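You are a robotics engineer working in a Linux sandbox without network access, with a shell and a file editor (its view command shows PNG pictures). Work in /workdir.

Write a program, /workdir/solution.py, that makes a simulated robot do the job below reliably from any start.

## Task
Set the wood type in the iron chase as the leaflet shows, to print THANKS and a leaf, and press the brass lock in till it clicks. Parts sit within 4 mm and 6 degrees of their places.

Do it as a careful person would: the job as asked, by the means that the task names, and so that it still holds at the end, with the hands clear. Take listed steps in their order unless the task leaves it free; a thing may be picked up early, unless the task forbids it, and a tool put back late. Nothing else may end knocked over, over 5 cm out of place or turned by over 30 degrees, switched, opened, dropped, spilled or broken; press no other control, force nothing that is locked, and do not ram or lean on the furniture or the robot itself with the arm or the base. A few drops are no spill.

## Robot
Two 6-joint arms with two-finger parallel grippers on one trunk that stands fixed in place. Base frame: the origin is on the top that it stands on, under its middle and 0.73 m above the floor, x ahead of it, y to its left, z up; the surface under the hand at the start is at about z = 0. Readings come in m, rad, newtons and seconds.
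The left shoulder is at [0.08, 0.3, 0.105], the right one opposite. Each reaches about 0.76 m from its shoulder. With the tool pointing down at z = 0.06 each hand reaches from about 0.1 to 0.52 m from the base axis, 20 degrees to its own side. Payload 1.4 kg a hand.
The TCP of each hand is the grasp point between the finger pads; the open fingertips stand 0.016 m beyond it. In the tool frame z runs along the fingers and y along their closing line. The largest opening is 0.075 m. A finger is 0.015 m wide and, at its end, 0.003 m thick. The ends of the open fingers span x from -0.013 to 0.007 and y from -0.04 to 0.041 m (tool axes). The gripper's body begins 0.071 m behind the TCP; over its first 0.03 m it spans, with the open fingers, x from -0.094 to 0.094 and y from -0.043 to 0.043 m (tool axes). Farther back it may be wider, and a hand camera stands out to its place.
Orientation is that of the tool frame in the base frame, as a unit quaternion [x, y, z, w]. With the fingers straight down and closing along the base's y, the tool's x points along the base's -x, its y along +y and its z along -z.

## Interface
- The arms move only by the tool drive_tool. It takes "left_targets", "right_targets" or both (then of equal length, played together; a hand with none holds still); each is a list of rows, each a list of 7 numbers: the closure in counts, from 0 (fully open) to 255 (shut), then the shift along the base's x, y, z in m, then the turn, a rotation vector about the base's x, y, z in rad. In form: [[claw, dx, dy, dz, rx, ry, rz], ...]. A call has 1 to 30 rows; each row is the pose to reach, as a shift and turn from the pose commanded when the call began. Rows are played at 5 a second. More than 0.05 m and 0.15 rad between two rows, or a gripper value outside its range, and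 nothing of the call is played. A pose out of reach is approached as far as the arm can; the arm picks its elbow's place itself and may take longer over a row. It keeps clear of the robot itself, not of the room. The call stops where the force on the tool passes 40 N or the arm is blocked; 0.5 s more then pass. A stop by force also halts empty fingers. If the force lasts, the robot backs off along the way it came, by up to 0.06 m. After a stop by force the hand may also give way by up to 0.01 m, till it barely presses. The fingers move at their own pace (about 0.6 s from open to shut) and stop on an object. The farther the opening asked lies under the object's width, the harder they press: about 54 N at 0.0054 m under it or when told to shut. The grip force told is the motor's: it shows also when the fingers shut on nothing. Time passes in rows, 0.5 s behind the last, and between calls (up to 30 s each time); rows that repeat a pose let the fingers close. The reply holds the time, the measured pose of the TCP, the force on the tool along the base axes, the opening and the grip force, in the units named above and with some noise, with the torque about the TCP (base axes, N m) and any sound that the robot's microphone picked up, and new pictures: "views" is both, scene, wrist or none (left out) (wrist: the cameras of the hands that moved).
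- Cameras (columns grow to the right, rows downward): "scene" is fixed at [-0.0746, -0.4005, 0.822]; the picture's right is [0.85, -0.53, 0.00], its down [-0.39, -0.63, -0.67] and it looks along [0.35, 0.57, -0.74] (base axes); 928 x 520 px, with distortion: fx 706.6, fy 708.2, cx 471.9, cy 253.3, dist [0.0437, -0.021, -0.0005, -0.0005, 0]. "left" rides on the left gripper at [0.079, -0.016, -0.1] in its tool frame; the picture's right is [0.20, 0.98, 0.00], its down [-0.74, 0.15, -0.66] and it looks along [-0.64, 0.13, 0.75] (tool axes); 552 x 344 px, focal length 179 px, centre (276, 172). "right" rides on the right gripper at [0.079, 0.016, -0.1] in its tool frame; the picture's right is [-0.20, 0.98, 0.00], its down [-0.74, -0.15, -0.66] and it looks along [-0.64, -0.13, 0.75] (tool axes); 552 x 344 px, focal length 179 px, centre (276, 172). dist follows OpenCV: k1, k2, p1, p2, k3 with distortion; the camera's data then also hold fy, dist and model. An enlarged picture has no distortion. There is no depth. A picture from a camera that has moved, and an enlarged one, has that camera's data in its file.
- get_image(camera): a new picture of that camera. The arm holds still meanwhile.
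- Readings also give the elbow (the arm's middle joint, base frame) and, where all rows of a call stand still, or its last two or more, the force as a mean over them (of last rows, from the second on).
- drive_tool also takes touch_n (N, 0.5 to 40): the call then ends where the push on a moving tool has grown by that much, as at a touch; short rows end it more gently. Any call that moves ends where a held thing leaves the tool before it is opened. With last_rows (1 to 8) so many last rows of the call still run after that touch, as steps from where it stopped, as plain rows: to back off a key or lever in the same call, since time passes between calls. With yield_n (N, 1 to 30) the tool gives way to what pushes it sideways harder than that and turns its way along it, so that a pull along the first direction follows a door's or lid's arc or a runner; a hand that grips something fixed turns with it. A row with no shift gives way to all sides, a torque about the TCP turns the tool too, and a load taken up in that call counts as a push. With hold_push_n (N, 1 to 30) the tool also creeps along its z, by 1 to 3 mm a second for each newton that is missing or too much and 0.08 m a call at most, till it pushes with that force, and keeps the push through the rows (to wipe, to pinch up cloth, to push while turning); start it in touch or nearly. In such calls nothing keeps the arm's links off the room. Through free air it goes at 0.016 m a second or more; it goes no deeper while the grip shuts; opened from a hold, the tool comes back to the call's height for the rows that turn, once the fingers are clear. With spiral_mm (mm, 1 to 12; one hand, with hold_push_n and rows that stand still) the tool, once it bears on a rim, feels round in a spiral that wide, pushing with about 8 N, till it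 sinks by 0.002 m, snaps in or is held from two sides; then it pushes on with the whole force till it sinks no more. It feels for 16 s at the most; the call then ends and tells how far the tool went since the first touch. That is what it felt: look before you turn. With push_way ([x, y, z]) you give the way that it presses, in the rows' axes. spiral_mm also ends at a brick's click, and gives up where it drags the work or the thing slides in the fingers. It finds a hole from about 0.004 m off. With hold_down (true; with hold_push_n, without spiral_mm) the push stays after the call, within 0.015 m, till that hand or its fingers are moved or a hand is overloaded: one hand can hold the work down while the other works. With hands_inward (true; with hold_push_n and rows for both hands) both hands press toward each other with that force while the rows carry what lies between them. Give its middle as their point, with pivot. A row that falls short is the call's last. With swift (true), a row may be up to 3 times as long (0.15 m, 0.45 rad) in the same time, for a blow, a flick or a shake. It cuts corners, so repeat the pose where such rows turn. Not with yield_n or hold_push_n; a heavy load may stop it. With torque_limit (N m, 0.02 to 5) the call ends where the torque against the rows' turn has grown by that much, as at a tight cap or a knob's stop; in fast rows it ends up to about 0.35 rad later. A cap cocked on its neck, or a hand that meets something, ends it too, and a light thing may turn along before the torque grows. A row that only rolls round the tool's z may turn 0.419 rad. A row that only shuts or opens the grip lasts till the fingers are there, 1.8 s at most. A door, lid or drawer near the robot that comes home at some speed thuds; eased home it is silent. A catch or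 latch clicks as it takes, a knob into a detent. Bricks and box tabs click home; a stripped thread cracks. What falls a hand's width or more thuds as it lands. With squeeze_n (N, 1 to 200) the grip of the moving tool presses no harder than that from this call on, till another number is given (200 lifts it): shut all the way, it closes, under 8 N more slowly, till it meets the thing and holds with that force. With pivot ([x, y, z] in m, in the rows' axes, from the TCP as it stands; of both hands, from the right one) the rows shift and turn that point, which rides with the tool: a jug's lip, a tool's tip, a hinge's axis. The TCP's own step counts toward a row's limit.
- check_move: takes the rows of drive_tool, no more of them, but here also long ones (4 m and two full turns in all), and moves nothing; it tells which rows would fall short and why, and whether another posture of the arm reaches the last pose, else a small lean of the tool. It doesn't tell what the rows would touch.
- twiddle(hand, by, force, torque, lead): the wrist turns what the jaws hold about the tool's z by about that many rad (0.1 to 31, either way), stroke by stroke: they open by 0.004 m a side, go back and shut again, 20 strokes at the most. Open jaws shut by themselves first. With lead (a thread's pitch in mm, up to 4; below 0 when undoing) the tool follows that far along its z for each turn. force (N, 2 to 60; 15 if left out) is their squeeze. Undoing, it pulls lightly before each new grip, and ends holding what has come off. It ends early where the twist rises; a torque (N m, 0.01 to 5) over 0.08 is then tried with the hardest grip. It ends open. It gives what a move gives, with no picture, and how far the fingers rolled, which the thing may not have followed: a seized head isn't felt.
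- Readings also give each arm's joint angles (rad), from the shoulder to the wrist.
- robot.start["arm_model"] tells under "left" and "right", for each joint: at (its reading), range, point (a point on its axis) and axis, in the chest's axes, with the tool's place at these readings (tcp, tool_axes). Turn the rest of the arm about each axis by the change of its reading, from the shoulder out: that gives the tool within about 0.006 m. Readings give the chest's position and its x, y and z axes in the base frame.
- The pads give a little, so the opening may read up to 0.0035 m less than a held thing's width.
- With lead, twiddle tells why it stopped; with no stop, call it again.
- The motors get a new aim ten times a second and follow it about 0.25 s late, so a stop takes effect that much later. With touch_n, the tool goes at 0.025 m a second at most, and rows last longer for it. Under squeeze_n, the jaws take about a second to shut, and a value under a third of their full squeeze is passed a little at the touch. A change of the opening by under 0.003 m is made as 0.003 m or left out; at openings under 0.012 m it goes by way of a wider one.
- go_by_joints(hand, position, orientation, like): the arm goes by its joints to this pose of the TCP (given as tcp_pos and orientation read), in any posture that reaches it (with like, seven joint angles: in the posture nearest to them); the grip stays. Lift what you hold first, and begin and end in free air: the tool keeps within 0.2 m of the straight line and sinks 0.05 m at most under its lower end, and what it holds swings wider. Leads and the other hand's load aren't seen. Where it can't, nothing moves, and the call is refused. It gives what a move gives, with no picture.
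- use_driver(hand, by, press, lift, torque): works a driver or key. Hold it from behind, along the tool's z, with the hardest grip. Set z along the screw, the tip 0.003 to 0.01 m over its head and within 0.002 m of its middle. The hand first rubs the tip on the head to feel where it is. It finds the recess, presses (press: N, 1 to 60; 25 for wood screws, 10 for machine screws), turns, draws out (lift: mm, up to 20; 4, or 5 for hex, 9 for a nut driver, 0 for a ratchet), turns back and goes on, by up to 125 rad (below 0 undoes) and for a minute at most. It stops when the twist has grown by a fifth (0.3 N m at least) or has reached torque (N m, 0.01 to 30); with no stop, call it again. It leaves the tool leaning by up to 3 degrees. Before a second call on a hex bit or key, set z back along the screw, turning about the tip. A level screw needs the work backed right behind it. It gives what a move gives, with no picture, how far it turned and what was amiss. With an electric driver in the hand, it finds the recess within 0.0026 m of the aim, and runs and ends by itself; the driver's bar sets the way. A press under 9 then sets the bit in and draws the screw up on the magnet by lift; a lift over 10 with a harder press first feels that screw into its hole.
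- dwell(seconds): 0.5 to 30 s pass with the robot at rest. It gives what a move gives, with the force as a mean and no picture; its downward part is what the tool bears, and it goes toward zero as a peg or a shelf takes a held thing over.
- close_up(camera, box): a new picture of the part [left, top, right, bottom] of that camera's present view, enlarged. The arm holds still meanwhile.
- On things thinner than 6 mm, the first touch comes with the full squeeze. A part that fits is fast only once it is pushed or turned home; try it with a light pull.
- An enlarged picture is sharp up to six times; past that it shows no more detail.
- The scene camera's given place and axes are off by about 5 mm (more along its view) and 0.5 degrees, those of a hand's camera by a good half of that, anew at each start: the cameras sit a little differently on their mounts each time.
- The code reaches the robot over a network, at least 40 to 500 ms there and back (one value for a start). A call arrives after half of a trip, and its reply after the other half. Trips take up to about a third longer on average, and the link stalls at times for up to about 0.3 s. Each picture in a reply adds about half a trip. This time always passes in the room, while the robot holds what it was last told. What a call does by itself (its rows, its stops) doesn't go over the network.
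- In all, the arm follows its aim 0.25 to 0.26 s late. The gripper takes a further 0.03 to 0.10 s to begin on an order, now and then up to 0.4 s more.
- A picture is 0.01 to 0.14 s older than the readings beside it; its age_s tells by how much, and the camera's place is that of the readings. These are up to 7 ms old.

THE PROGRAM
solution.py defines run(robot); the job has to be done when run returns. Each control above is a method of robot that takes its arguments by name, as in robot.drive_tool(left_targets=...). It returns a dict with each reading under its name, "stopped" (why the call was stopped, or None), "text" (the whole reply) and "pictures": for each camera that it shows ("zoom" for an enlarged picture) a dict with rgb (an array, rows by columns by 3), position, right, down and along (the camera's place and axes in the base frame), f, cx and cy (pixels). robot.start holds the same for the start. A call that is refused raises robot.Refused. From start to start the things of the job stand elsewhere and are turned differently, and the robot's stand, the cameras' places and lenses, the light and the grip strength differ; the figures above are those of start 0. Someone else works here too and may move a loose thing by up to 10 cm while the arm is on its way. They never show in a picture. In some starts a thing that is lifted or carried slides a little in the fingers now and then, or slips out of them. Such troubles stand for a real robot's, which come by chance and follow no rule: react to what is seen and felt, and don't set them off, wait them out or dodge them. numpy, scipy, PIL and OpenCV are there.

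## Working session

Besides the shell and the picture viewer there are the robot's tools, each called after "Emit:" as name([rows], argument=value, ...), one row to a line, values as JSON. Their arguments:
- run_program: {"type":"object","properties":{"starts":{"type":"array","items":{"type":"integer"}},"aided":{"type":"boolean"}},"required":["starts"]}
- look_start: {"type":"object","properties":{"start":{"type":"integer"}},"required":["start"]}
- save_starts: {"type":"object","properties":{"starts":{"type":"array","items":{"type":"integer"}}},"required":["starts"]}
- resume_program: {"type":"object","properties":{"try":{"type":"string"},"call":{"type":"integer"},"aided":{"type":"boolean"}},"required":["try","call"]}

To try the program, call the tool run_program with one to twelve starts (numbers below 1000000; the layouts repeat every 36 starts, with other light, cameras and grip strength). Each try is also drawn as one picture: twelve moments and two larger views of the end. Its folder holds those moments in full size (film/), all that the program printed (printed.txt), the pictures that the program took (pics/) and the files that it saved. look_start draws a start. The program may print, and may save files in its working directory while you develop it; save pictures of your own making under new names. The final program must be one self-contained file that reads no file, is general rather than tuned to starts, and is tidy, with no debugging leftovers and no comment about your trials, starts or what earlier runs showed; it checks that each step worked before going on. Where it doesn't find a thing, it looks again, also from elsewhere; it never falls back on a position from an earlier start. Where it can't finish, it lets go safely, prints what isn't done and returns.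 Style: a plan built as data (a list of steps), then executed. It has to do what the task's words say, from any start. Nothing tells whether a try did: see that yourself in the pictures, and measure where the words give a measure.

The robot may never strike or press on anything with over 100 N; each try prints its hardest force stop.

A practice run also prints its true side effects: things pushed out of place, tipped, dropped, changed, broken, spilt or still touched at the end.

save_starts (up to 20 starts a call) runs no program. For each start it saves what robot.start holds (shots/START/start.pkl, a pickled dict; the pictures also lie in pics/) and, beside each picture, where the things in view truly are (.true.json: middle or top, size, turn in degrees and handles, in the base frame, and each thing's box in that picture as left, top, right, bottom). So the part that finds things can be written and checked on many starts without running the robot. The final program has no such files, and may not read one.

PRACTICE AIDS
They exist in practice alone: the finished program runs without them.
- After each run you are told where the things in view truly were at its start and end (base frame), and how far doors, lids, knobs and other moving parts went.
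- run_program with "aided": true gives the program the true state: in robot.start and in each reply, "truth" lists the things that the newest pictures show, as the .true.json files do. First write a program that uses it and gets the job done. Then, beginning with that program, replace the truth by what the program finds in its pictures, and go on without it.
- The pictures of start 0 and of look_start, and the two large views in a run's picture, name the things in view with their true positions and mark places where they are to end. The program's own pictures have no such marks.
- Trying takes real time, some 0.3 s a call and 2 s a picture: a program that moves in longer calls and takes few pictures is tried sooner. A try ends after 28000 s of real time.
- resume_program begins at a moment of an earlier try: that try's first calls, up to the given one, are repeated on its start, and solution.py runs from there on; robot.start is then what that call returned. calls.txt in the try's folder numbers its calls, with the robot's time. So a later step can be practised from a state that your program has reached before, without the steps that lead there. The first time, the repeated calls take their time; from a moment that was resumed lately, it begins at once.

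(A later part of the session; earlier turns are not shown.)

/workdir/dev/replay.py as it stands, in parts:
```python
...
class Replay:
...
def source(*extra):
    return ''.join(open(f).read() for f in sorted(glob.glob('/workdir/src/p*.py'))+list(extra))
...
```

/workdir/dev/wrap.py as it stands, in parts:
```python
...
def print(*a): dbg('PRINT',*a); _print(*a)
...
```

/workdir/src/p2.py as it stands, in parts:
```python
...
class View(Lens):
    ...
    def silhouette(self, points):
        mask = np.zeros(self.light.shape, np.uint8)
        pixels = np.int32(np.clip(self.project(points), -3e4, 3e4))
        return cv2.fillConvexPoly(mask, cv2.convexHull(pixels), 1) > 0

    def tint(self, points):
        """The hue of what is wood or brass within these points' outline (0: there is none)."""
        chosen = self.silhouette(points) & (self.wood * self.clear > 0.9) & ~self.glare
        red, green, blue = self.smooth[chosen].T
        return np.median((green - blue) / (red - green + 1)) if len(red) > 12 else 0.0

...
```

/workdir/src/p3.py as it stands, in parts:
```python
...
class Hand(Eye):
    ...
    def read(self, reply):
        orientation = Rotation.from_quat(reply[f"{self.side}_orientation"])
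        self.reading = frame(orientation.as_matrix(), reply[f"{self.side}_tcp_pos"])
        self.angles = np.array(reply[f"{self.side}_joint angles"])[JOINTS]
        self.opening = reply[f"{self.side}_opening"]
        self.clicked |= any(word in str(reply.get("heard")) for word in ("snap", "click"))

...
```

View /workdir/m.png

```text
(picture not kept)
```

```bash
cd /workdir && sed -n 1,200p src/p2.py
```

```text
# ---------------------------------------------------------------------------------------------
# Vision
# ---------------------------------------------------------------------------------------------

def camera_pose(picture):
    axes = np.stack([picture["right"], picture["down"], picture["along"]], axis=1)
    return frame(Rotation.from_matrix(axes).as_matrix(), picture["position"])


def white_balance(rgb):
    """Gains that make the room's grey surfaces neutral."""
    pixels = cv2.blur(rgb, (3, 3))[::4, ::4].reshape(-1, 3).astype(np.float32)
    pixels = pixels[(pixels.min(1) > 60) & (pixels.max(1) < 250)]
    if len(pixels) < 100:
        return np.ones(3, np.float32)
    return np.median(pixels[:, 1:2] / pixels, axis=0)


class Lens:
    """A pinhole camera somewhere in the room."""

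    def __init__(self, picture, pose):
        self.pose, self.f = pose, picture["f"]
        self.centre = np.array([picture["cx"], picture["cy"]]) - 0.5
        self.size = np.array(picture["rgb"].shape[1::-1])

    @property
    def eye(self):
        return self.pose[:3, 3]

    def project(self, points):
        local = (points - self.eye) @ self.pose[:3, :3]
        return self.centre + self.f * local[..., :2] / np.maximum(local[..., 2:], 1e-3)

    def rays(self, pixels):
        flat = (pixels - self.centre) / self.f
        return np.c_[flat, np.ones(len(flat))] @ self.pose[:3, :3].T

    def inside(self, pixels, margin=0):
        return np.all((pixels >= margin) & (pixels <= self.size - 1 - margin), axis=-1)

    def box_around(self, points):
        """The close-up box that shows these points (None: all), enlarged at most six times."""
        if points is None:
            return [0, 0, *map(int, self.size)]
        pixels = np.clip(self.project(points), 0, self.size)
        low, high = pixels.min(0), pixels.max(0)
        half = self.size * np.clip(((high - low) / self.size).max(), 1 / 6, 1) / 2
        middle = np.clip((low + high) / 2, half, self.size - half)
        return [float(v) for v in (*(middle - half), *(middle + half))]


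class View(Lens):
    """An undistorted picture, split into lightness, yellowness and a wood-or-brass mask."""

    def __init__(self, picture, pose, gains):
        super().__init__(picture, pose)
        self.smooth = cv2.GaussianBlur(picture["rgb"].astype(np.float32) * gains, (0, 0), 0.8)
        self.glare = picture["rgb"][..., 0] > 240
        red, green, blue = cv2.split(self.smooth)
        self.light = (red + green + blue) / 3
        self.yellow = 0.3 * red + 0.7 * green - blue
        self.level = float(np.percentile(self.light, 70))
        share = (green - blue) / (0.5 * (green + self.level))
        hue = (np.clip(4 * (1.9 - red / (green + 5)), 0, 1)
               * np.clip(20 * (red / (green + 1) - 1), 0, 1))
        self.wood = np.clip((share - 0.08) / 0.08, 0, 1) * np.maximum(hue, self.glare)
        self.colour = np.ptp(self.smooth, axis=2) / (0.5 * (self.light + self.level))
        self.clear = np.ones(self.light.shape, np.float32)

    def silhouette(self, points):
        mask = np.zeros(self.light.shape, np.uint8)
        pixels = np.int32(np.clip(self.project(points), -3e4, 3e4))
        return cv2.fillConvexPoly(mask, cv2.convexHull(pixels), 1) > 0

    def tint(self, points):
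        """The hue of what is wood or brass within these points' outline (0: there is none)."""
        chosen = self.silhouette(points) & (self.wood * self.clear > 0.9) & ~self.glare
        red, green, blue = self.smooth[chosen].T
        return np.median((green - blue) / (red - green + 1)) if len(red) > 12 else 0.0

    def hide_bodies(self, bodies, margin):
        for shape, pose in bodies:
            corners = shape.corners + margin * np.sign(shape.corners - shape.corners.mean(0))
            if (carry(inverse(self.pose) @ pose, corners)[:, 2] > 0.01).all():
                self.clear[self.silhouette(carry(pose, corners))] = 0

    def hide(self, points, margin=0):
        """Marks what lies behind this polygon as not seen."""
        local = carry(inverse(self.pose), points)
        ahead = []
        for a, b in zip(local, np.roll(local, -1, axis=0)):
            ahead += [a] if a[2] > 0.01 else []
            if (a[2] > 0.01) != (b[2] > 0.01):
                ahead.append(a + (b - a) * (0.01 - a[2]) / (b[2] - a[2]))
        if len(ahead) > 2:
            pixels = np.int32(np.clip(self.project(carry(self.pose, ahead)), -3e4, 3e4))
            cv2.fillPoly(self.clear, [pixels], 0)
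            if margin >= 1:
                cv2.polylines(self.clear, [pixels], True, 0, int(2 * margin))

    @staticmethod
    def at(image, pixels):
        if pixels.size == 0:
            return np.zeros(pixels.shape[:-1], np.float32)
        table = np.float32(pixels).reshape(-1, pixels.shape[-2], 2)
        values = cv2.remap(image, table, None, cv2.INTER_LINEAR, borderMode=cv2.BORDER_REPLICATE)
        return values.reshape(pixels.shape[:-1])

    def flatten(self, image, points, outside=0.0):
        """The image on a regular grid of points, smoothed to that grid's pitch."""
        pixels = self.project(points).astype(np.float32)
        seen = self.inside(pixels)[:-1, :-1]
        if seen.any():
            pitch = min(np.median(np.linalg.norm(step, axis=-1)[seen]) for step in
                        (np.diff(pixels, axis=0)[:, :-1], np.diff(pixels, axis=1)[:-1]))
            if pitch > 1.5:
                image = cv2.GaussianBlur(image, (0, 0), 0.4 * pitch)
        return cv2.remap(image, pixels[..., 0], pixels[..., 1], cv2.INTER_LINEAR,
                         borderValue=outside)


def plane(xs, ys, z):
    """Grid points of a level plane; rows follow y and columns x."""
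    x, y = np.meshgrid(xs, ys)
    return np.stack([x, y, np.full_like(x, z)], -1)


def cast(bodies, eye, rays):
    depth, stuff = np.full(len(rays), np.inf), np.full(len(rays), GREY)
    for shape, pose in bodies:
        found, material = shape.cast(carry(inverse(pose), eye), rays @ pose[:3, :3])
        nearer = found < depth
        depth[nearer], stuff[nearer] = found[nearer], material[nearer]
    return depth, stuff


class Edges:
    """The edges of a shape that a view should show, and the contrast expected across each."""

    def __init__(self, view, shape, pose, others=()):
        local, tangents, lines = shape.outline(carry(inverse(pose), view.eye))
        points = carry(pose, local)
        pixels = view.project(points)
        keep = view.inside(pixels, 4) & (view.at(view.clear, pixels) > 0.5)
        local, points, pixels, lines = local[keep], points[keep], pixels[keep], lines[keep]
        along = view.project(points + tangents[keep] @ pose[:3, :3].T * 1e-5) - pixels
        along /= np.linalg.norm(along, axis=1, keepdims=True) + 1e-12
        normal = along[:, ::-1] * [-1, 1]
        hair = min(1, 0.17 * MM * view.f / np.linalg.norm(pose[:3, 3] - view.eye))
        rays = np.vstack([points - view.eye] + [view.rays(pixels + gap * normal)
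                                                for gap in (hair, -hair, 2, -2)])
        depth, stuff = cast([(shape, pose), *others], view.eye, rays)
        _, ahead, behind, far_ahead, far_behind = stuff.reshape(5, -1)
        yellow = (ahead == WOOD) * 1.0 - (behind == WOOD)
        light = LIGHTNESS[ahead] - LIGHTNESS[behind]
        faint = (yellow == 0) & (np.abs(light) < 0.4)
        light = np.where(faint, np.sign(light), light * (np.abs(light) > 0.4))
        keep = (depth[:len(local)] > 0.998) & (ahead != behind)
        keep &= ~(faint & ((ahead == INK) | (behind == INK)))
        for near, far in ((ahead, far_ahead), (behind, far_behind)):     # no other edge close by
            keep &= (near == far) | (~faint & (np.abs(LIGHTNESS[near] - LIGHTNESS[far]) < 0.22))
        self.view, self.local, self.pixels = view, local[keep], pixels[keep]
        self.normal, self.along = normal[keep], along[keep]
        self.members = np.unique(lines[keep])[:, None] == lines[keep]
        self.light, self.yellow, self.faint = light[keep], yellow[keep], faint[keep]

    def feature(self, pixels, chosen=slice(None)):
        """A value that rises along each edge's normal, at pixels given as (..., edge, 2)."""
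        view = self.view
        return (self.light[chosen] * view.at(view.light, pixels)
                + self.yellow[chosen] * view.at(view.yellow, pixels))

    def locate(self, reach):
        """Where each edge really is, within `reach` pixels, and whether it was found."""
        steps = np.linspace(-reach, reach, 25)
        line = self.pixels + steps[:, None, None] * self.normal
        profile = sum(self.feature(line + side * self.along) for side in (-1.5, 0, 1.5)) / 3
        slope = np.gradient(profile, steps, axis=0)
        best = (slope * np.exp(-(steps[:, None] / reach) ** 2)).argmax(0)
        peak, index = np.clip(best, 1, len(steps) - 2), np.arange(len(self.local))
        before, top, after = (slope[peak + k, index] for k in (-1, 0, 1))
        nudge = np.clip(0.5 * (before - after) / np.minimum(before - 2 * top + after, -1e-6), -1, 1)
        offset = steps[peak] + nudge * (steps[1] - steps[0])
        found = (best == peak) & (top > self.view.level * np.where(self.faint, 0.008, 0.015))
        return self.pixels + offset[:, None] * self.normal, found


@dataclass
class Fit:
    pose: np.ndarray
    information: np.ndarray     # what the pictures alone tell about the pose's twist
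    support: float              # the share of the expected edges that were found in place
    count: int                  # how many edge points that is
    middle: np.ndarray          # the middle of those edges


def fit(view, shape, start, covariance, others=(), reaches=(8, 5, 3, 2.5)):
```

```bash
cd /workdir && cat > dev/t27.py <<'EOF'
"""tints of confirm() calls in a replay (run's own source)"""
import sys; exec(open('/workdir/dev/replay.py').read())
for run in sys.argv[1:]:
    R=Replay('/workdir/runs/'+run)
    g={'OFFLINE':True}; exec(source(),g); g['print']=lambda *a:None
    S=g['Scout']; co=S.confirm; out=[]
    def confirm(s,eye,view,part,guess,tilt,depth):
        pts=g['carry'](guess,part.corners); t=view.tint(pts); sil=view.silhouette(pts)
        r=co(s,eye,view,part,guess,tilt,depth)
        if part.name=='lock' and g['tilt_of'](guess)<0.1: out.append(f"{R.i}{getattr(eye,'side','S')[0]}:{t:.2f}/{view.glare[sil].mean():.2f}{'' if r else '!'}")
        return r
    S.confirm=confirm
    try: g['run'](R)
    except End as e: pass
    print(run,R.i,len(R.log),' '.join(out[:26]),flush=True)
EOF
(python3 dev/t27.py 029_start46 029_start154 029_start190 029_start91 > /tmp/o1.txt 2>&1 &) ; python3 dev/t27.py $(ls runs | grep ^025 | head -6); sleep 20; cat /tmp/o1.txt
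```

```text
025_start36 385 386 12l:1.82/0.00 325l:1.75/0.00 328l:1.78/0.00
025_start38 247 444 12l:1.79/0.00
025_start39 9 403 
025_start41 451 452 11l:1.75/0.00 389l:1.80/0.01 391l:1.80/0.00
025_start42 392 393 13l:1.87/0.01 317r:1.79/0.00 320r:1.81/0.00
025_start44 392 393 17l:1.28/0.00! 20S:1.76/0.00 332l:1.79/0.00 335l:1.81/0.00
029_start46 563 564 28S:1.81/0.00 39l:1.25/0.00! 392l:2.07/0.00 407l:2.22/0.00 409l:2.55/0.00! 409l:2.54/0.00! 413l:2.14/0.00 427l:2.18/0.00 430l:2.56/0.00! 430l:2.56/0.00! 434l:2.16/0.00 445l:3.28/0.00! 445l:3.41/0.00! 450S:1.82/0.00 461l:2.69/0.00! 461l:2.86/0.00! 465S:1.83/0.00 468l:2.64/0.00! 468l:2.73/0.00! 472S:1.83/0.00 475l:2.68/0.00! 475l:2.82/0.00! 479S:1.82/0.00 482l:2.63/0.00! 482l:2.73/0.00! 486S:1.83/0.00
029_start154 498 499 29l:1.81/0.00 388l:2.04/0.33 412l:2.04/0.19 414l:2.04/0.57 434l:1.74/0.02 436l:1.77/0.02
```

```bash
cd /workdir && sed -n 200,460p src/p2.py
```

```text
def fit(view, shape, start, covariance, others=(), reaches=(8, 5, 3, 2.5)):
    """Moves a shape from `start` until its edges lie on those in the view."""
    pose, prior = start, np.linalg.inv(covariance)
    for reach in reaches:
        edges = Edges(view, shape, pose, others)
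        targets, found = edges.locate(reach)
        found &= ~(edges.faint & (reach > 4))
        for _ in range(4):
            points = carry(pose, edges.local)
            pixels = view.project(points)
            miss = ((targets - pixels) * edges.normal).sum(1)
            slant = ((pixels - view.centre) * edges.normal).sum(1)
            depth = (points - view.eye) @ view.pose[:3, 2]
            push = np.c_[view.f * edges.normal, -slant] @ view.pose[:3, :3].T / depth[:, None]
            rows = np.c_[np.cross(points - pose[:3, 3], push), push]
            weight = found / (1 + (miss / (0.25 * reach)) ** 2) ** 2 / (0.5 * reach) ** 2
            # The points of one straight edge share a bias, which limits what they tell together.
            shares = edges.members * weight
            bias = 0.3 ** 2 + (0.12 * MM * view.f / np.linalg.norm(pose[:3, 3] - view.eye)) ** 2
            common = shares @ rows
            freed = common.T / (shares.sum(1) + 1 / bias)
            information = rows.T @ (rows * weight[:, None]) - freed @ common
            pull = rows.T @ (weight * miss) - freed @ (shares @ miss)
            pose = moved(pose, np.linalg.solve(information + prior,
                                               pull + prior @ twist_between(pose, start)))
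    hits = int((found & (np.abs(miss) < 1.2) & ~edges.faint).sum())
    middle = np.vstack([np.zeros(3), edges.local[found]]).mean(0)
    return Fit(pose, information, hits / max((~edges.faint).sum(), 1), hits, carry(pose, middle))


def search(view, shape, start, covariance, others=(), width=2 * MM):
    """The pose, among many drawn around `start`, whose edges show the most contrast."""
    edges = Edges(view, shape, start, others)
    chosen = np.flatnonzero(~edges.faint)
    if len(chosen) < 20:
        return start
    chosen = chosen[::len(chosen) // 130 + 1]
    points = carry(start, edges.local[chosen])
    scale = view.f / np.linalg.norm(points - view.eye, axis=1, keepdims=True)
    strength = view.level * np.where(edges.light[chosen] == 0, 0.15, 0.35)
    random, root = np.random.default_rng(0), np.linalg.cholesky(covariance)
    best = np.zeros((1, 6))
    for count, scatter, gap in ((2500, 1, 1), (900, 0.3, 0.8), (600, 0.12, 0.5), (400, 0.05, 0.3)):
        draws = random.standard_normal((count, 6)) * scatter
        draws = np.vstack([best, best[np.arange(count) % len(best)] + draws])
        twists = (draws @ root.T)[:, None]
        pixels = view.project(points + np.cross(twists[..., :3], points - start[:3, 3])
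                              + twists[..., 3:])
        step = edges.normal[chosen] * np.maximum(gap * width * scale, 1.5)
        contrast = edges.feature(pixels + step, chosen) - edges.feature(pixels - step, chosen)
        scores = np.clip(contrast / strength, -1, 1).mean(1) - 0.002 * (draws ** 2).sum(1)
        best = draws[np.argsort(-scores)[:max(3, count // 100)]]
    return moved(start, root @ best[0])


def stamp(part, pose, eye, origin, size):
    """How a part looks on the level plane through `origin`, in pixels of one millimetre:
    positive for wood, negative for its glyph and its surroundings."""
    def pixels(points):
        world = carry(pose, points)
        flat = eye + (world - eye) * ((origin[2] - eye[2]) / (world[:, 2:] - eye[2]))
        return np.int32(((flat - origin)[:, :2] / MM + size // 2) * 16)

    body, ink = np.zeros((2, size, size), np.uint8)
    cv2.fillConvexPoly(body, cv2.convexHull(pixels(part.corners)), 1, shift=4)
    if part.glyph and carry(inverse(pose), eye)[2] > TYPE_HIGH:
        for height in (part.height + 0.4 * MM, TYPE_HIGH - 0.4 * MM):
            rings = [4 * pixels(np.insert(ring, 2, height, axis=1)) + 24 for ring in part.glyph]
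            layer = cv2.fillPoly(np.zeros((4 * size, 4 * size), np.uint8), rings, 255, shift=4)
            ink = np.maximum(ink, cv2.resize(layer, (size, size), interpolation=cv2.INTER_AREA))
    rim = cv2.dilate(body, np.ones((7, 7), np.uint8)) - body
    return (body - 0.7 * rim - ink / 127.5).astype(np.float32)


@dataclass
class Sighting:
    part: Part
    pose: np.ndarray
    score: float
    fit: Fit = None
    all_round: bool = False     # whether its hidden faces are known too


def match(view, spot, part, poses, reach):
    """Shifts each pose by up to `reach` mm to where the part would look most like the view
    around a spot; returns sightings in the order of the poses."""
    size, origin = 56, np.array([spot[0], spot[1], spot[2] + 10 * MM])
    steps = (np.arange(size + 2 * reach) - size // 2 - reach) * MM
    points = plane(origin[0] + steps, origin[1] + steps, origin[2])
    patch = view.flatten((2 * view.wood - 1) * view.clear, points)
    stride = 1 + (len(poses) * reach > 9000)
    windows = np.lib.stride_tricks.sliding_window_view(patch, (size, size))[::stride, ::stride]
    stamps = np.array([stamp(part, pose, view.eye, origin, size).ravel() for pose in poses])
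    scores = windows.reshape(-1, size ** 2) @ stamps.T / np.abs(stamps).sum(1)
    places = np.array(divmod(scores.argmax(0), len(windows))).T[:, ::-1] * stride - reach
    return [Sighting(part, shift(*place * MM) @ pose, float(score))
            for place, pose, score in zip(places, poses, scores.max(0))]


def hole_shows(view, seen):
    """Above 0 if the hole under the lock shows dark, below 0 if it should show but does not."""
    if seen.part.glyph or carry(inverse(seen.pose), view.eye)[2] > -30 * MM:
        return 0.0
    circle = np.array([(np.cos(way), np.sin(way), 0) for way in np.arange(0, 360, 30) * DEG])
    hole, brass = (view.at(view.light, view.project(carry(seen.pose, radius * circle))).mean()
                   for radius in (1.5 * MM, 7 * MM))
    return 0.7 - hole / (brass + 1)


def best_first(sightings):
    return sorted(filter(None, sightings), key=lambda sighting: -sighting.score)


def recognise(view, spot, parts, reach):
    """For each of the parts its best match standing upright near a spot, best first."""
    sightings = []
    for part in parts:
        poses = [shift(*spot[:2]) @ turn(z=yaw)
                 for yaw in np.arange(0, 180 if part.symmetric else 360, 6) * DEG]
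        sightings += best_first(match(view, (*spot[:2], 12 * MM), part, poses, reach))[:1]
    return best_first(sightings)


def recognise_fallen(view, spot, part, reach):
    """The best few matches of a part lying any way up with its middle near a spot."""
    leans = [np.eye(4)] + [turn(lean * np.cos(way), lean * np.sin(way))
                           for lean, ways in ((18 * DEG, 6), (36 * DEG, 10))
                           for way in np.arange(ways) * 2 * np.pi / ways]
    poses = [shift(*spot) @ turn(z=yaw) @ lean @ frame(foot[:3, :3].T) @ shift(*-part.middle)
             for yaw in np.arange(0, 360, 15) * DEG for lean in leans for foot in part.feet]
    chosen = []
    for seen in best_first(match(view, spot, part, poses, reach))[:300]:
        if all(angle_between(part.nearest(seen.pose, old.pose), old.pose) > 22 * DEG
               for old in chosen):
            chosen.append(seen)
        if len(chosen) == 10:
            break
    return chosen


TABLE_X, TABLE_Y = np.arange(-0.08, 0.72, 0.002), np.arange(-0.8, 0.9, 0.002)


def wood_spots(view):
    """Places on the table where something of a block's colour and size shows."""
    wood = view.flatten(view.wood * view.clear, plane(TABLE_X, TABLE_Y, 15 * MM))
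    blob = cv2.GaussianBlur(wood, (0, 0), 5) - cv2.GaussianBlur(wood, (0, 0), 16)
    rows, columns = np.nonzero((blob == maximum_filter(blob, 15)) & (blob > 0.1))
    order = np.argsort(-blob[rows, columns])
    return [np.array([TABLE_X[columns[i]], TABLE_Y[rows[i]], 15 * MM]) for i in order]


def find_chase(view, tilt, near=None):
    """The chase in a view whose own tilt is uncertain by `tilt`, or None.  It must show clearly,
    or a little less so if it is `near` a known pose."""
    dark = np.clip(3 - 4.5 * view.light / view.level, -1, 1) * view.clear
    dark = view.flatten(dark, plane(TABLE_X[::2], TABLE_Y[::2], 15 * MM))
    steps, yaws = np.arange(-36, 37) * 0.004, np.arange(-180, 0, 5) * DEG
    scores = []
    for yaw in yaws:
        local = np.abs(plane(steps, steps, 0) @ rotation((0, 0, yaw)))[..., :2]
        pocket, iron, around = ((local < half).all(-1) for half in (POCKET, BED, BED + 0.03))
        ring, outside = iron & ~pocket, around & ~iron
        pattern = np.float32(ring / ring.sum() - outside / outside.sum())
        scores.append(cv2.filter2D(dark, -1, pattern, borderType=cv2.BORDER_CONSTANT))
    top = np.max(scores, axis=0)
    rows, columns = np.nonzero((top == maximum_filter(top, 15)) & (top > 0.45))
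    fits = []
    for i in np.argsort(-top[rows, columns])[:6]:
        row, column = rows[i], columns[i]
        yaw = yaws[np.argmax([score[row, column] for score in scores])]
        start = shift(TABLE_X[2 * column], TABLE_Y[2 * row]) @ turn(z=yaw)
        swing = lever(start[:3, 3] - view.eye)
        covariance = (swing @ spread((tilt, tilt, 1e-4), 1e-4) @ swing.T
                      + spread((0.2 * DEG, 0.2 * DEG, 3 * DEG), (7 * MM, 7 * MM, 4 * MM)))
        covariance[3:5, :] *= 0.5
        covariance[:, 3:5] *= 0.5
        covariance[3:5, 3:5] += np.eye(2) * (6 * MM) ** 2
        pose = search(view, CHASE, start, covariance, width=3 * MM)
        fits.append(fit(view, CHASE, pose, 4 * covariance, reaches=(5, 4, 3, 2.5)))
    if near is None:
        fits = [found for found in fits if found.support > 0.8 and found.count > 300]
    else:
        fits = [found for found in fits if found.support > 0.7 and found.count > 150
                and apart(found.pose, near) < 0.13]
    return max(fits, key=lambda found: found.support, default=None)


def find_wall(view, chase, side):
    """How far from the chase's middle, along its x toward `side`, the table meets a wall."""
    distances = np.arange(0.13, 0.6, 0.002)
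    points = carry(chase, plane(side * distances, np.arange(-0.3, 0.3, 0.004), 0))
    light = np.log(view.flatten(view.light, points, np.nan) + 1)
    light[view.flatten(view.clear, points) < 0.5] = np.nan
    dip = (light[:, :-24] + light[:, 24:]) / 2 - light[:, 12:-12]
    seen = np.isfinite(dip).sum(0) > 50
    if not seen.any():
        return 0.0, 0.0
    depth = np.nanmedian(dip[:, seen], axis=0)
    return distances[12:-12][seen][depth.argmax()], depth.max()


def leaflet_face(foot):
    """The leaflet's face (x across, y up the board, z into it) from the pose of its foot line."""
    return foot @ turn(y=LEAFLET_LEAN) @ frame(np.array([[0, 0, 1], [1, 0, 0], [0, 1, 0]]))


def find_leaflet(view):
    """The middle of the leaflet's foot line (x pointing behind it) and how well it matched."""
    pitch = 0.004
    across, up = np.arange(-0.8, 0.9, pitch), np.arange(0, LEAFLET_SLANT, pitch)
    board = np.arange(-LEAFLET_HALF_WIDTH, LEAFLET_HALF_WIDTH, pitch)
    pattern = np.zeros((len(up), len(board)), np.float32)
    for left, right, bottom, top in LEAFLET_PRINT:
        pattern[np.ix_((up > bottom) & (up < top), (board < left) & (board > right))] = 1
    pattern = (pattern - cv2.GaussianBlur(pattern, (0, 0), 6)) / pattern.sum()
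    wood, best = cv2.GaussianBlur(view.wood * view.clear, (0, 0), 1), (0.0, None)
    for distance, yaw in grid(np.arange(0.25, 0.68, 0.007), np.arange(-24, 25, 3) * DEG):
        foot = turn(z=yaw) @ shift(x=distance)
        pixels = np.float32(view.project(carry(leaflet_face(foot), plane(across, up, 0))))
        flat = cv2.remap(wood, pixels[..., 0], pixels[..., 1], cv2.INTER_LINEAR)
        scores = cv2.matchTemplate(flat, pattern, cv2.TM_CCORR)[0]
        if scores.max() > best[0]:
            best = scores.max(), foot @ shift(y=across[scores.argmax()] + LEAFLET_HALF_WIDTH)
    return best[1], float(best[0])


def finger_outline(mirror, side, opening):
    """A finger's outline in the tool frame; `mirror` is 1 for the left hand, -1 for the right."""
    return (FINGER_OUTLINES[side] + [0, side * opening / 2, 0]) * [1, mirror, 1]


def camera_offset(view, mirror, opening):
    """How far a hand's camera sits from its given place, from a view (posed in the tool frame)
    of the fingertips, and how clearly these stand out all along their outlines."""
    tips, seen, clarity = [], [], 1.0
    shifts = grid(*[np.arange(-0.05, 0.05, 0.0007)] * 2) * view.f
    for side in (-1, 1):
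        outline = finger_outline(mirror, side, opening)
        pixels = view.project(outline)
        marks, normals = [], []
        for a, b in zip(pixels[:TIP_POINTS - 1], pixels[1:TIP_POINTS]):
            count = int(np.clip(np.linalg.norm(b - a) / view.f * 400, 3, 20))
            marks += list(np.linspace(a, b, count + 2)[1:-1])
            normals += [(b - a)[::-1] * [1, -1] / np.linalg.norm(b - a)] * count
        marks, normals = np.array(marks), np.array(normals)
        normals *= np.sign(((marks - pixels[[0, TIP_POINTS - 1]].mean(0)) * normals).sum())
        shifted = marks + shifts[:, None]
        outer, inner = (view.at(view.light, shifted + gap * normals) for gap in (1.5, -1.5))
        contrast = np.tanh(2 * (outer - inner) / (outer + inner + 1))
        best = contrast.mean(1).argmax()
        clarity = min(clarity, np.percentile(contrast[best], 12))
        tips.append(outline[2])
        seen.append(pixels[2] + shifts[best])
    rays = view.rays(np.array(seen))
    rays /= np.linalg.norm(rays, axis=1, keepdims=True)
    across = np.eye(3) - rays[:, :, None] * rays[:, None, :]
    eye = np.linalg.solve(across.sum(0), np.einsum("nij,nj->i", across, tips))
    return eye - view.eye, clarity
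```

```bash
cd /workdir && python3 - <<'EOF'
import cv2,numpy as np,glob
for n in ('451','453','490'):
    im=cv2.imread(glob.glob(f'runs/029_start46/pics/{n}_zoom.png')[0])[...,::-1]
    b=cv2.blur(im,(5,5)); m=(b[...,0].astype(int)-b[...,2]>60); m[:,:100]=0
    p=b[m]; o=np.argsort(p[:,1]); print(n,im.shape,[tuple(p[o[int(q*(len(o)-1))]]) for q in (0.1,0.3,0.5,0.7,0.9,0.99)], np.median(im[20:60,20:100].reshape(-1,3),axis=0))
EOF
cat /tmp/o1.txt; sed -n 1,200p src/p3.py
```

```text
451 (344, 552, 3) [(np.uint8(164), np.uint8(131), np.uint8(58)), (np.uint8(187), np.uint8(152), np.uint8(70)), (np.uint8(194), np.uint8(160), np.uint8(74)), (np.uint8(201), np.uint8(170), np.uint8(84)), (np.uint8(207), np.uint8(183), np.uint8(101)), (np.uint8(208), np.uint8(203), np.uint8(133))] [161. 165. 160.]
453 (344, 552, 3) [(np.uint8(191), np.uint8(155), np.uint8(74)), (np.uint8(207), np.uint8(174), np.uint8(85)), (np.uint8(211), np.uint8(181), np.uint8(93)), (np.uint8(212), np.uint8(185), np.uint8(97)), (np.uint8(214), np.uint8(198), np.uint8(115)), (np.uint8(214), np.uint8(211), np.uint8(138))] [162. 166. 160.]
490 (344, 552, 3) [(np.uint8(168), np.uint8(148), np.uint8(78)), (np.uint8(208), np.uint8(186), np.uint8(102)), (np.uint8(210), np.uint8(199), np.uint8(120)), (np.uint8(210), np.uint8(203), np.uint8(128)), (np.uint8(209), np.uint8(205), np.uint8(132)), (np.uint8(210), np.uint8(210), np.uint8(143))] [164. 168. 163.]
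029_start46 563 564 28S:1.81/0.00 39l:1.25/0.00! 392l:2.07/0.00 407l:2.22/0.00 409l:2.55/0.00! 409l:2.54/0.00! 413l:2.14/0.00 427l:2.18/0.00 430l:2.56/0.00! 430l:2.56/0.00! 434l:2.16/0.00 445l:3.28/0.00! 445l:3.41/0.00! 450S:1.82/0.00 461l:2.69/0.00! 461l:2.86/0.00! 465S:1.83/0.00 468l:2.64/0.00! 468l:2.73/0.00! 472S:1.83/0.00 475l:2.68/0.00! 475l:2.82/0.00! 479S:1.82/0.00 482l:2.63/0.00! 482l:2.73/0.00! 486S:1.83/0.00
029_start154 498 499 29l:1.81/0.00 388l:2.04/0.33 412l:2.04/0.19 414l:2.04/0.57 434l:1.74/0.02 436l:1.77/0.02
029_start190 471 472 29S:1.86/0.00 390l:1.98/0.70 393l:2.32/0.00 413l:1.76/0.00 416l:1.76/0.00


# ---------------------------------------------------------------------------------------------
# The cameras and the arms
# ---------------------------------------------------------------------------------------------

DOWN = turn(y=np.pi)        # fingers straight down, the camera on the robot's side
JOINTS = [0, 1, 3, 4, 5, 6]
STILL = np.zeros(6)
TRAVEL = 52 * MM            # the lowest point of a travelling hand or its load
LOOK_HIGH = 0.11            # the TCP of a hand that rests or looks about

# How well a thing's pose is known beforehand.
FIXED = spread(0.05 * DEG, 0.05 * MM)
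STANDING = spread((0.1 * DEG, 0.1 * DEG, 9), (9, 9, 0.1 * MM))


class Trouble(Exception):
    """A step did not work; the message tells what was seen or felt."""


MISHAPS = (Trouble, ValueError, IndexError, cv2.error)


def heading(tool):
    """Splits a tool's orientation into a turn about the vertical and a lean (a rotation vector)."""
    axis = cross((0, 0, -1), tool[:3, 2])
    lean = axis * np.arccos(np.clip(-tool[2, 2], -1, 1)) / max(np.linalg.norm(axis), 1e-9)
    return yaw_of(turn(*-lean) @ tool @ inverse(DOWN)), lean


def tool_pose(position, yaw, lean=(0, 0, 0)):
    return shift(*position) @ turn(*lean) @ turn(z=yaw) @ DOWN


class Eye:
    """A camera whose given place errs; a Kalman filter learns the error from things it sees."""

    def unlearn(self):
        self.error, self.doubt = np.zeros(len(self.DOUBT)), self.DOUBT.copy()
        self.registered = False     # whether it has seen the chase
        self.oriented = False       # whether it has gone to look at the chase from close by

    def close_up(self, name, points):
        """A new picture from this camera that shows these points (None: its whole field)."""
        box = Lens(self.picture, self.camera).box_around(points)
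        try:
            return self.robot.close_up(camera=name, box=box)["pictures"]["zoom"]
        except self.robot.Refused as refusal:
            raise Trouble(f"a picture of the {name} camera was refused: {refusal}") from None

    def uncertainty(self, point):
        rows = self.sensitivity(point)
        return rows @ self.doubt @ rows.T

    def learn(self, view, found, truth, slack=FIXED):
        """Takes in that a thing fitted as `found` in the view is at `truth`, give or take `slack`.
        The view is corrected too; returns the thing's pose as seen after that."""
        seen = inverse(view.pose) @ found.pose
        noise = 2 * np.linalg.inv(found.information + np.linalg.inv(spread(0.3, 0.1)))
        swing = lever(found.pose[:3, 3] - found.middle)
        noise += slack + swing @ spread((0.4 * DEG, 0.4 * DEG, 0), 0) @ swing.T
        rows = self.sensitivity(found.pose[:3, 3])
        gain = self.doubt @ rows.T @ np.linalg.inv(rows @ self.doubt @ rows.T + noise)
        before = self.error
        for _ in range(3):
            miss = twist_between(self.camera @ seen, truth) + rows @ (self.error - before)
            self.error = before + gain @ miss
        self.doubt = self.doubt - gain @ rows @ self.doubt
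        view.pose = self.camera
        return self.camera @ seen


class Scene(Eye):
    """The fixed camera."""

    DOUBT = spread(0.6 * DEG, 8 * MM)

    def __init__(self, robot):
        self.robot, self.picture = robot, robot.start["pictures"]["scene"]
        self.given, self.gains = camera_pose(self.picture), white_balance(self.picture["rgb"])
        self.unlearn()

    @property
    def camera(self):
        return moved(self.given, self.error)

    def sensitivity(self, point):
        return lever(point - self.given[:3, 3])

    def look(self, points=None):
        return View(self.close_up("scene", points), self.camera, self.gains)


class Arm:
    """The kinematics of one arm."""

    def __init__(self, model, chest):
        self.zero = np.array(model["at"])[JOINTS]
        self.limits = np.array(model["range"])[JOINTS]
        self.points = np.array(model["point"])[JOINTS] + chest
        self.axes = np.array(model["axis"])[JOINTS]
        self.axes /= np.linalg.norm(self.axes, axis=1, keepdims=True)
        axes = Rotation.from_matrix(np.array(model["tool_axes"]).T).as_matrix()
        self.tool = frame(axes, np.array(model["tcp"]) + chest)
        self.wrist = carry(inverse(self.tool), self.points[-1])
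        self.base = self.points[0] * [1, 1, 0]

    def forward(self, angles):
        """The tool's pose, its Jacobian and the joints' places."""
        spin, origin, points, axes = np.eye(3), np.zeros(3), np.empty((6, 3)), np.empty((6, 3))
        for i, angle in enumerate(angles - self.zero):
            points[i], axes[i] = spin @ self.points[i] + origin, spin @ self.axes[i]
            spin = spin @ rotation(self.axes[i] * angle)
            origin = points[i] - spin @ self.points[i]
        tool = frame(spin, origin) @ self.tool
        return tool, np.vstack([axes.T, cross(axes.T, (tool[:3, 3] - points).T)]), points

    def bearing(self, point):
        return np.arctan2(point[1] - self.base[1], point[0] - self.base[0])

    def roll(self, tool):
        """How far the tool is turned about the vertical from facing away from the arm's foot."""
        return wrap(heading(tool)[0] - self.bearing(carry(tool, self.wrist)))

    def solve(self, tool):
        """Joint angles (elbow up, limits not applied) for a tool pose, or None."""
        angles = np.array([self.bearing(carry(tool, self.wrist)) * self.axes[0, 2], 0.3, 1.7, 1.1,
                           np.pi / 2, self.roll(tool) * self.axes[5, 2]])
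        for _ in range(14):
            pose, jacobian, _ = self.forward(angles)
            error = twist_between(pose, tool)
            if np.abs(error).max() < 2e-5:
                return angles
            step = np.linalg.solve(jacobian.T @ jacobian + 1e-6 * np.eye(6), jacobian.T @ error)
            angles = angles + step * min(1, 0.5 / np.abs(step).max())
        return None


class Hand(Eye):
    """One arm with its gripper and its camera.

    The error of its readings has three shares: offsets of the six joints, a shift of the arm's
    foot, and a twist of the tool that fades and is renewed as the arm moves.
    """

    PLAY = spread(0.6 * DEG, 2 * MM)
    DOUBT = np.diag(np.r_[(np.array([1, 1.5, 1.5, 2.5, 2.5, 2]) * DEG) ** 2, [(12 * MM) ** 2] * 2,
                          np.diag(PLAY)])

    def __init__(self, robot, side):
        start = robot.start
        self.robot, self.side, self.mirror = robot, side, 1 if side == "left" else -1
        self.arm = Arm(start["arm_model"][side], np.array(start["chest position"]))
        self.claw, self.clicked = 0, False
        self.load = self.held = None        # the part in the fingers, its pose in the tool frame
        self.grasp = None
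        self.read(start)
        self.command = self.reading
        self.picture = start["pictures"][side]
        self.gains = white_balance(self.picture["rgb"])
        self.mount = self.given = inverse(self.reading) @ camera_pose(self.picture)
        self.clarity = 0.0                  # of the view that the camera's place was found from
        self.unlearn()

    # -- where the hand is --

    def read(self, reply):
        orientation = Rotation.from_quat(reply[f"{self.side}_orientation"])
        self.reading = frame(orientation.as_matrix(), reply[f"{self.side}_tcp_pos"])
        self.angles = np.array(reply[f"{self.side}_joint angles"])[JOINTS]
        self.opening = reply[f"{self.side}_opening"]
        self.clicked |= any(word in str(reply.get("heard")) for word in ("snap", "click"))

    def extra(self):
        return self.error[8:] + np.r_[0, 0, 0, self.error[6:8], 0]

    @property
    def pose(self):
        """The best estimate of the tool's true pose."""
        told, true = (self.arm.forward(self.angles + offset)[0] for offset in (0, self.error[:6]))
        return moved(self.reading, twist_between(told, true) + self.extra())

    @property
    def camera(self):
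        return self.pose @ self.mount

    @property
    def lag(self):
        """How far the hand has stayed behind its command."""
        return np.linalg.norm(self.command[:3, 3] - self.reading[:3, 3])

    def bodies(self):
        """The load, if there is one, as (shape, pose)."""
        return [(self.load, self.pose @ self.held)] if self.load else []

    def sensitivity(self, point):
        """How the error's shares move a point that rides with the tool."""
        tool, jacobian, _ = self.arm.forward(self.angles + self.error[:6])
        offset = point - tool[:3, 3] - self.extra()[3:]
```

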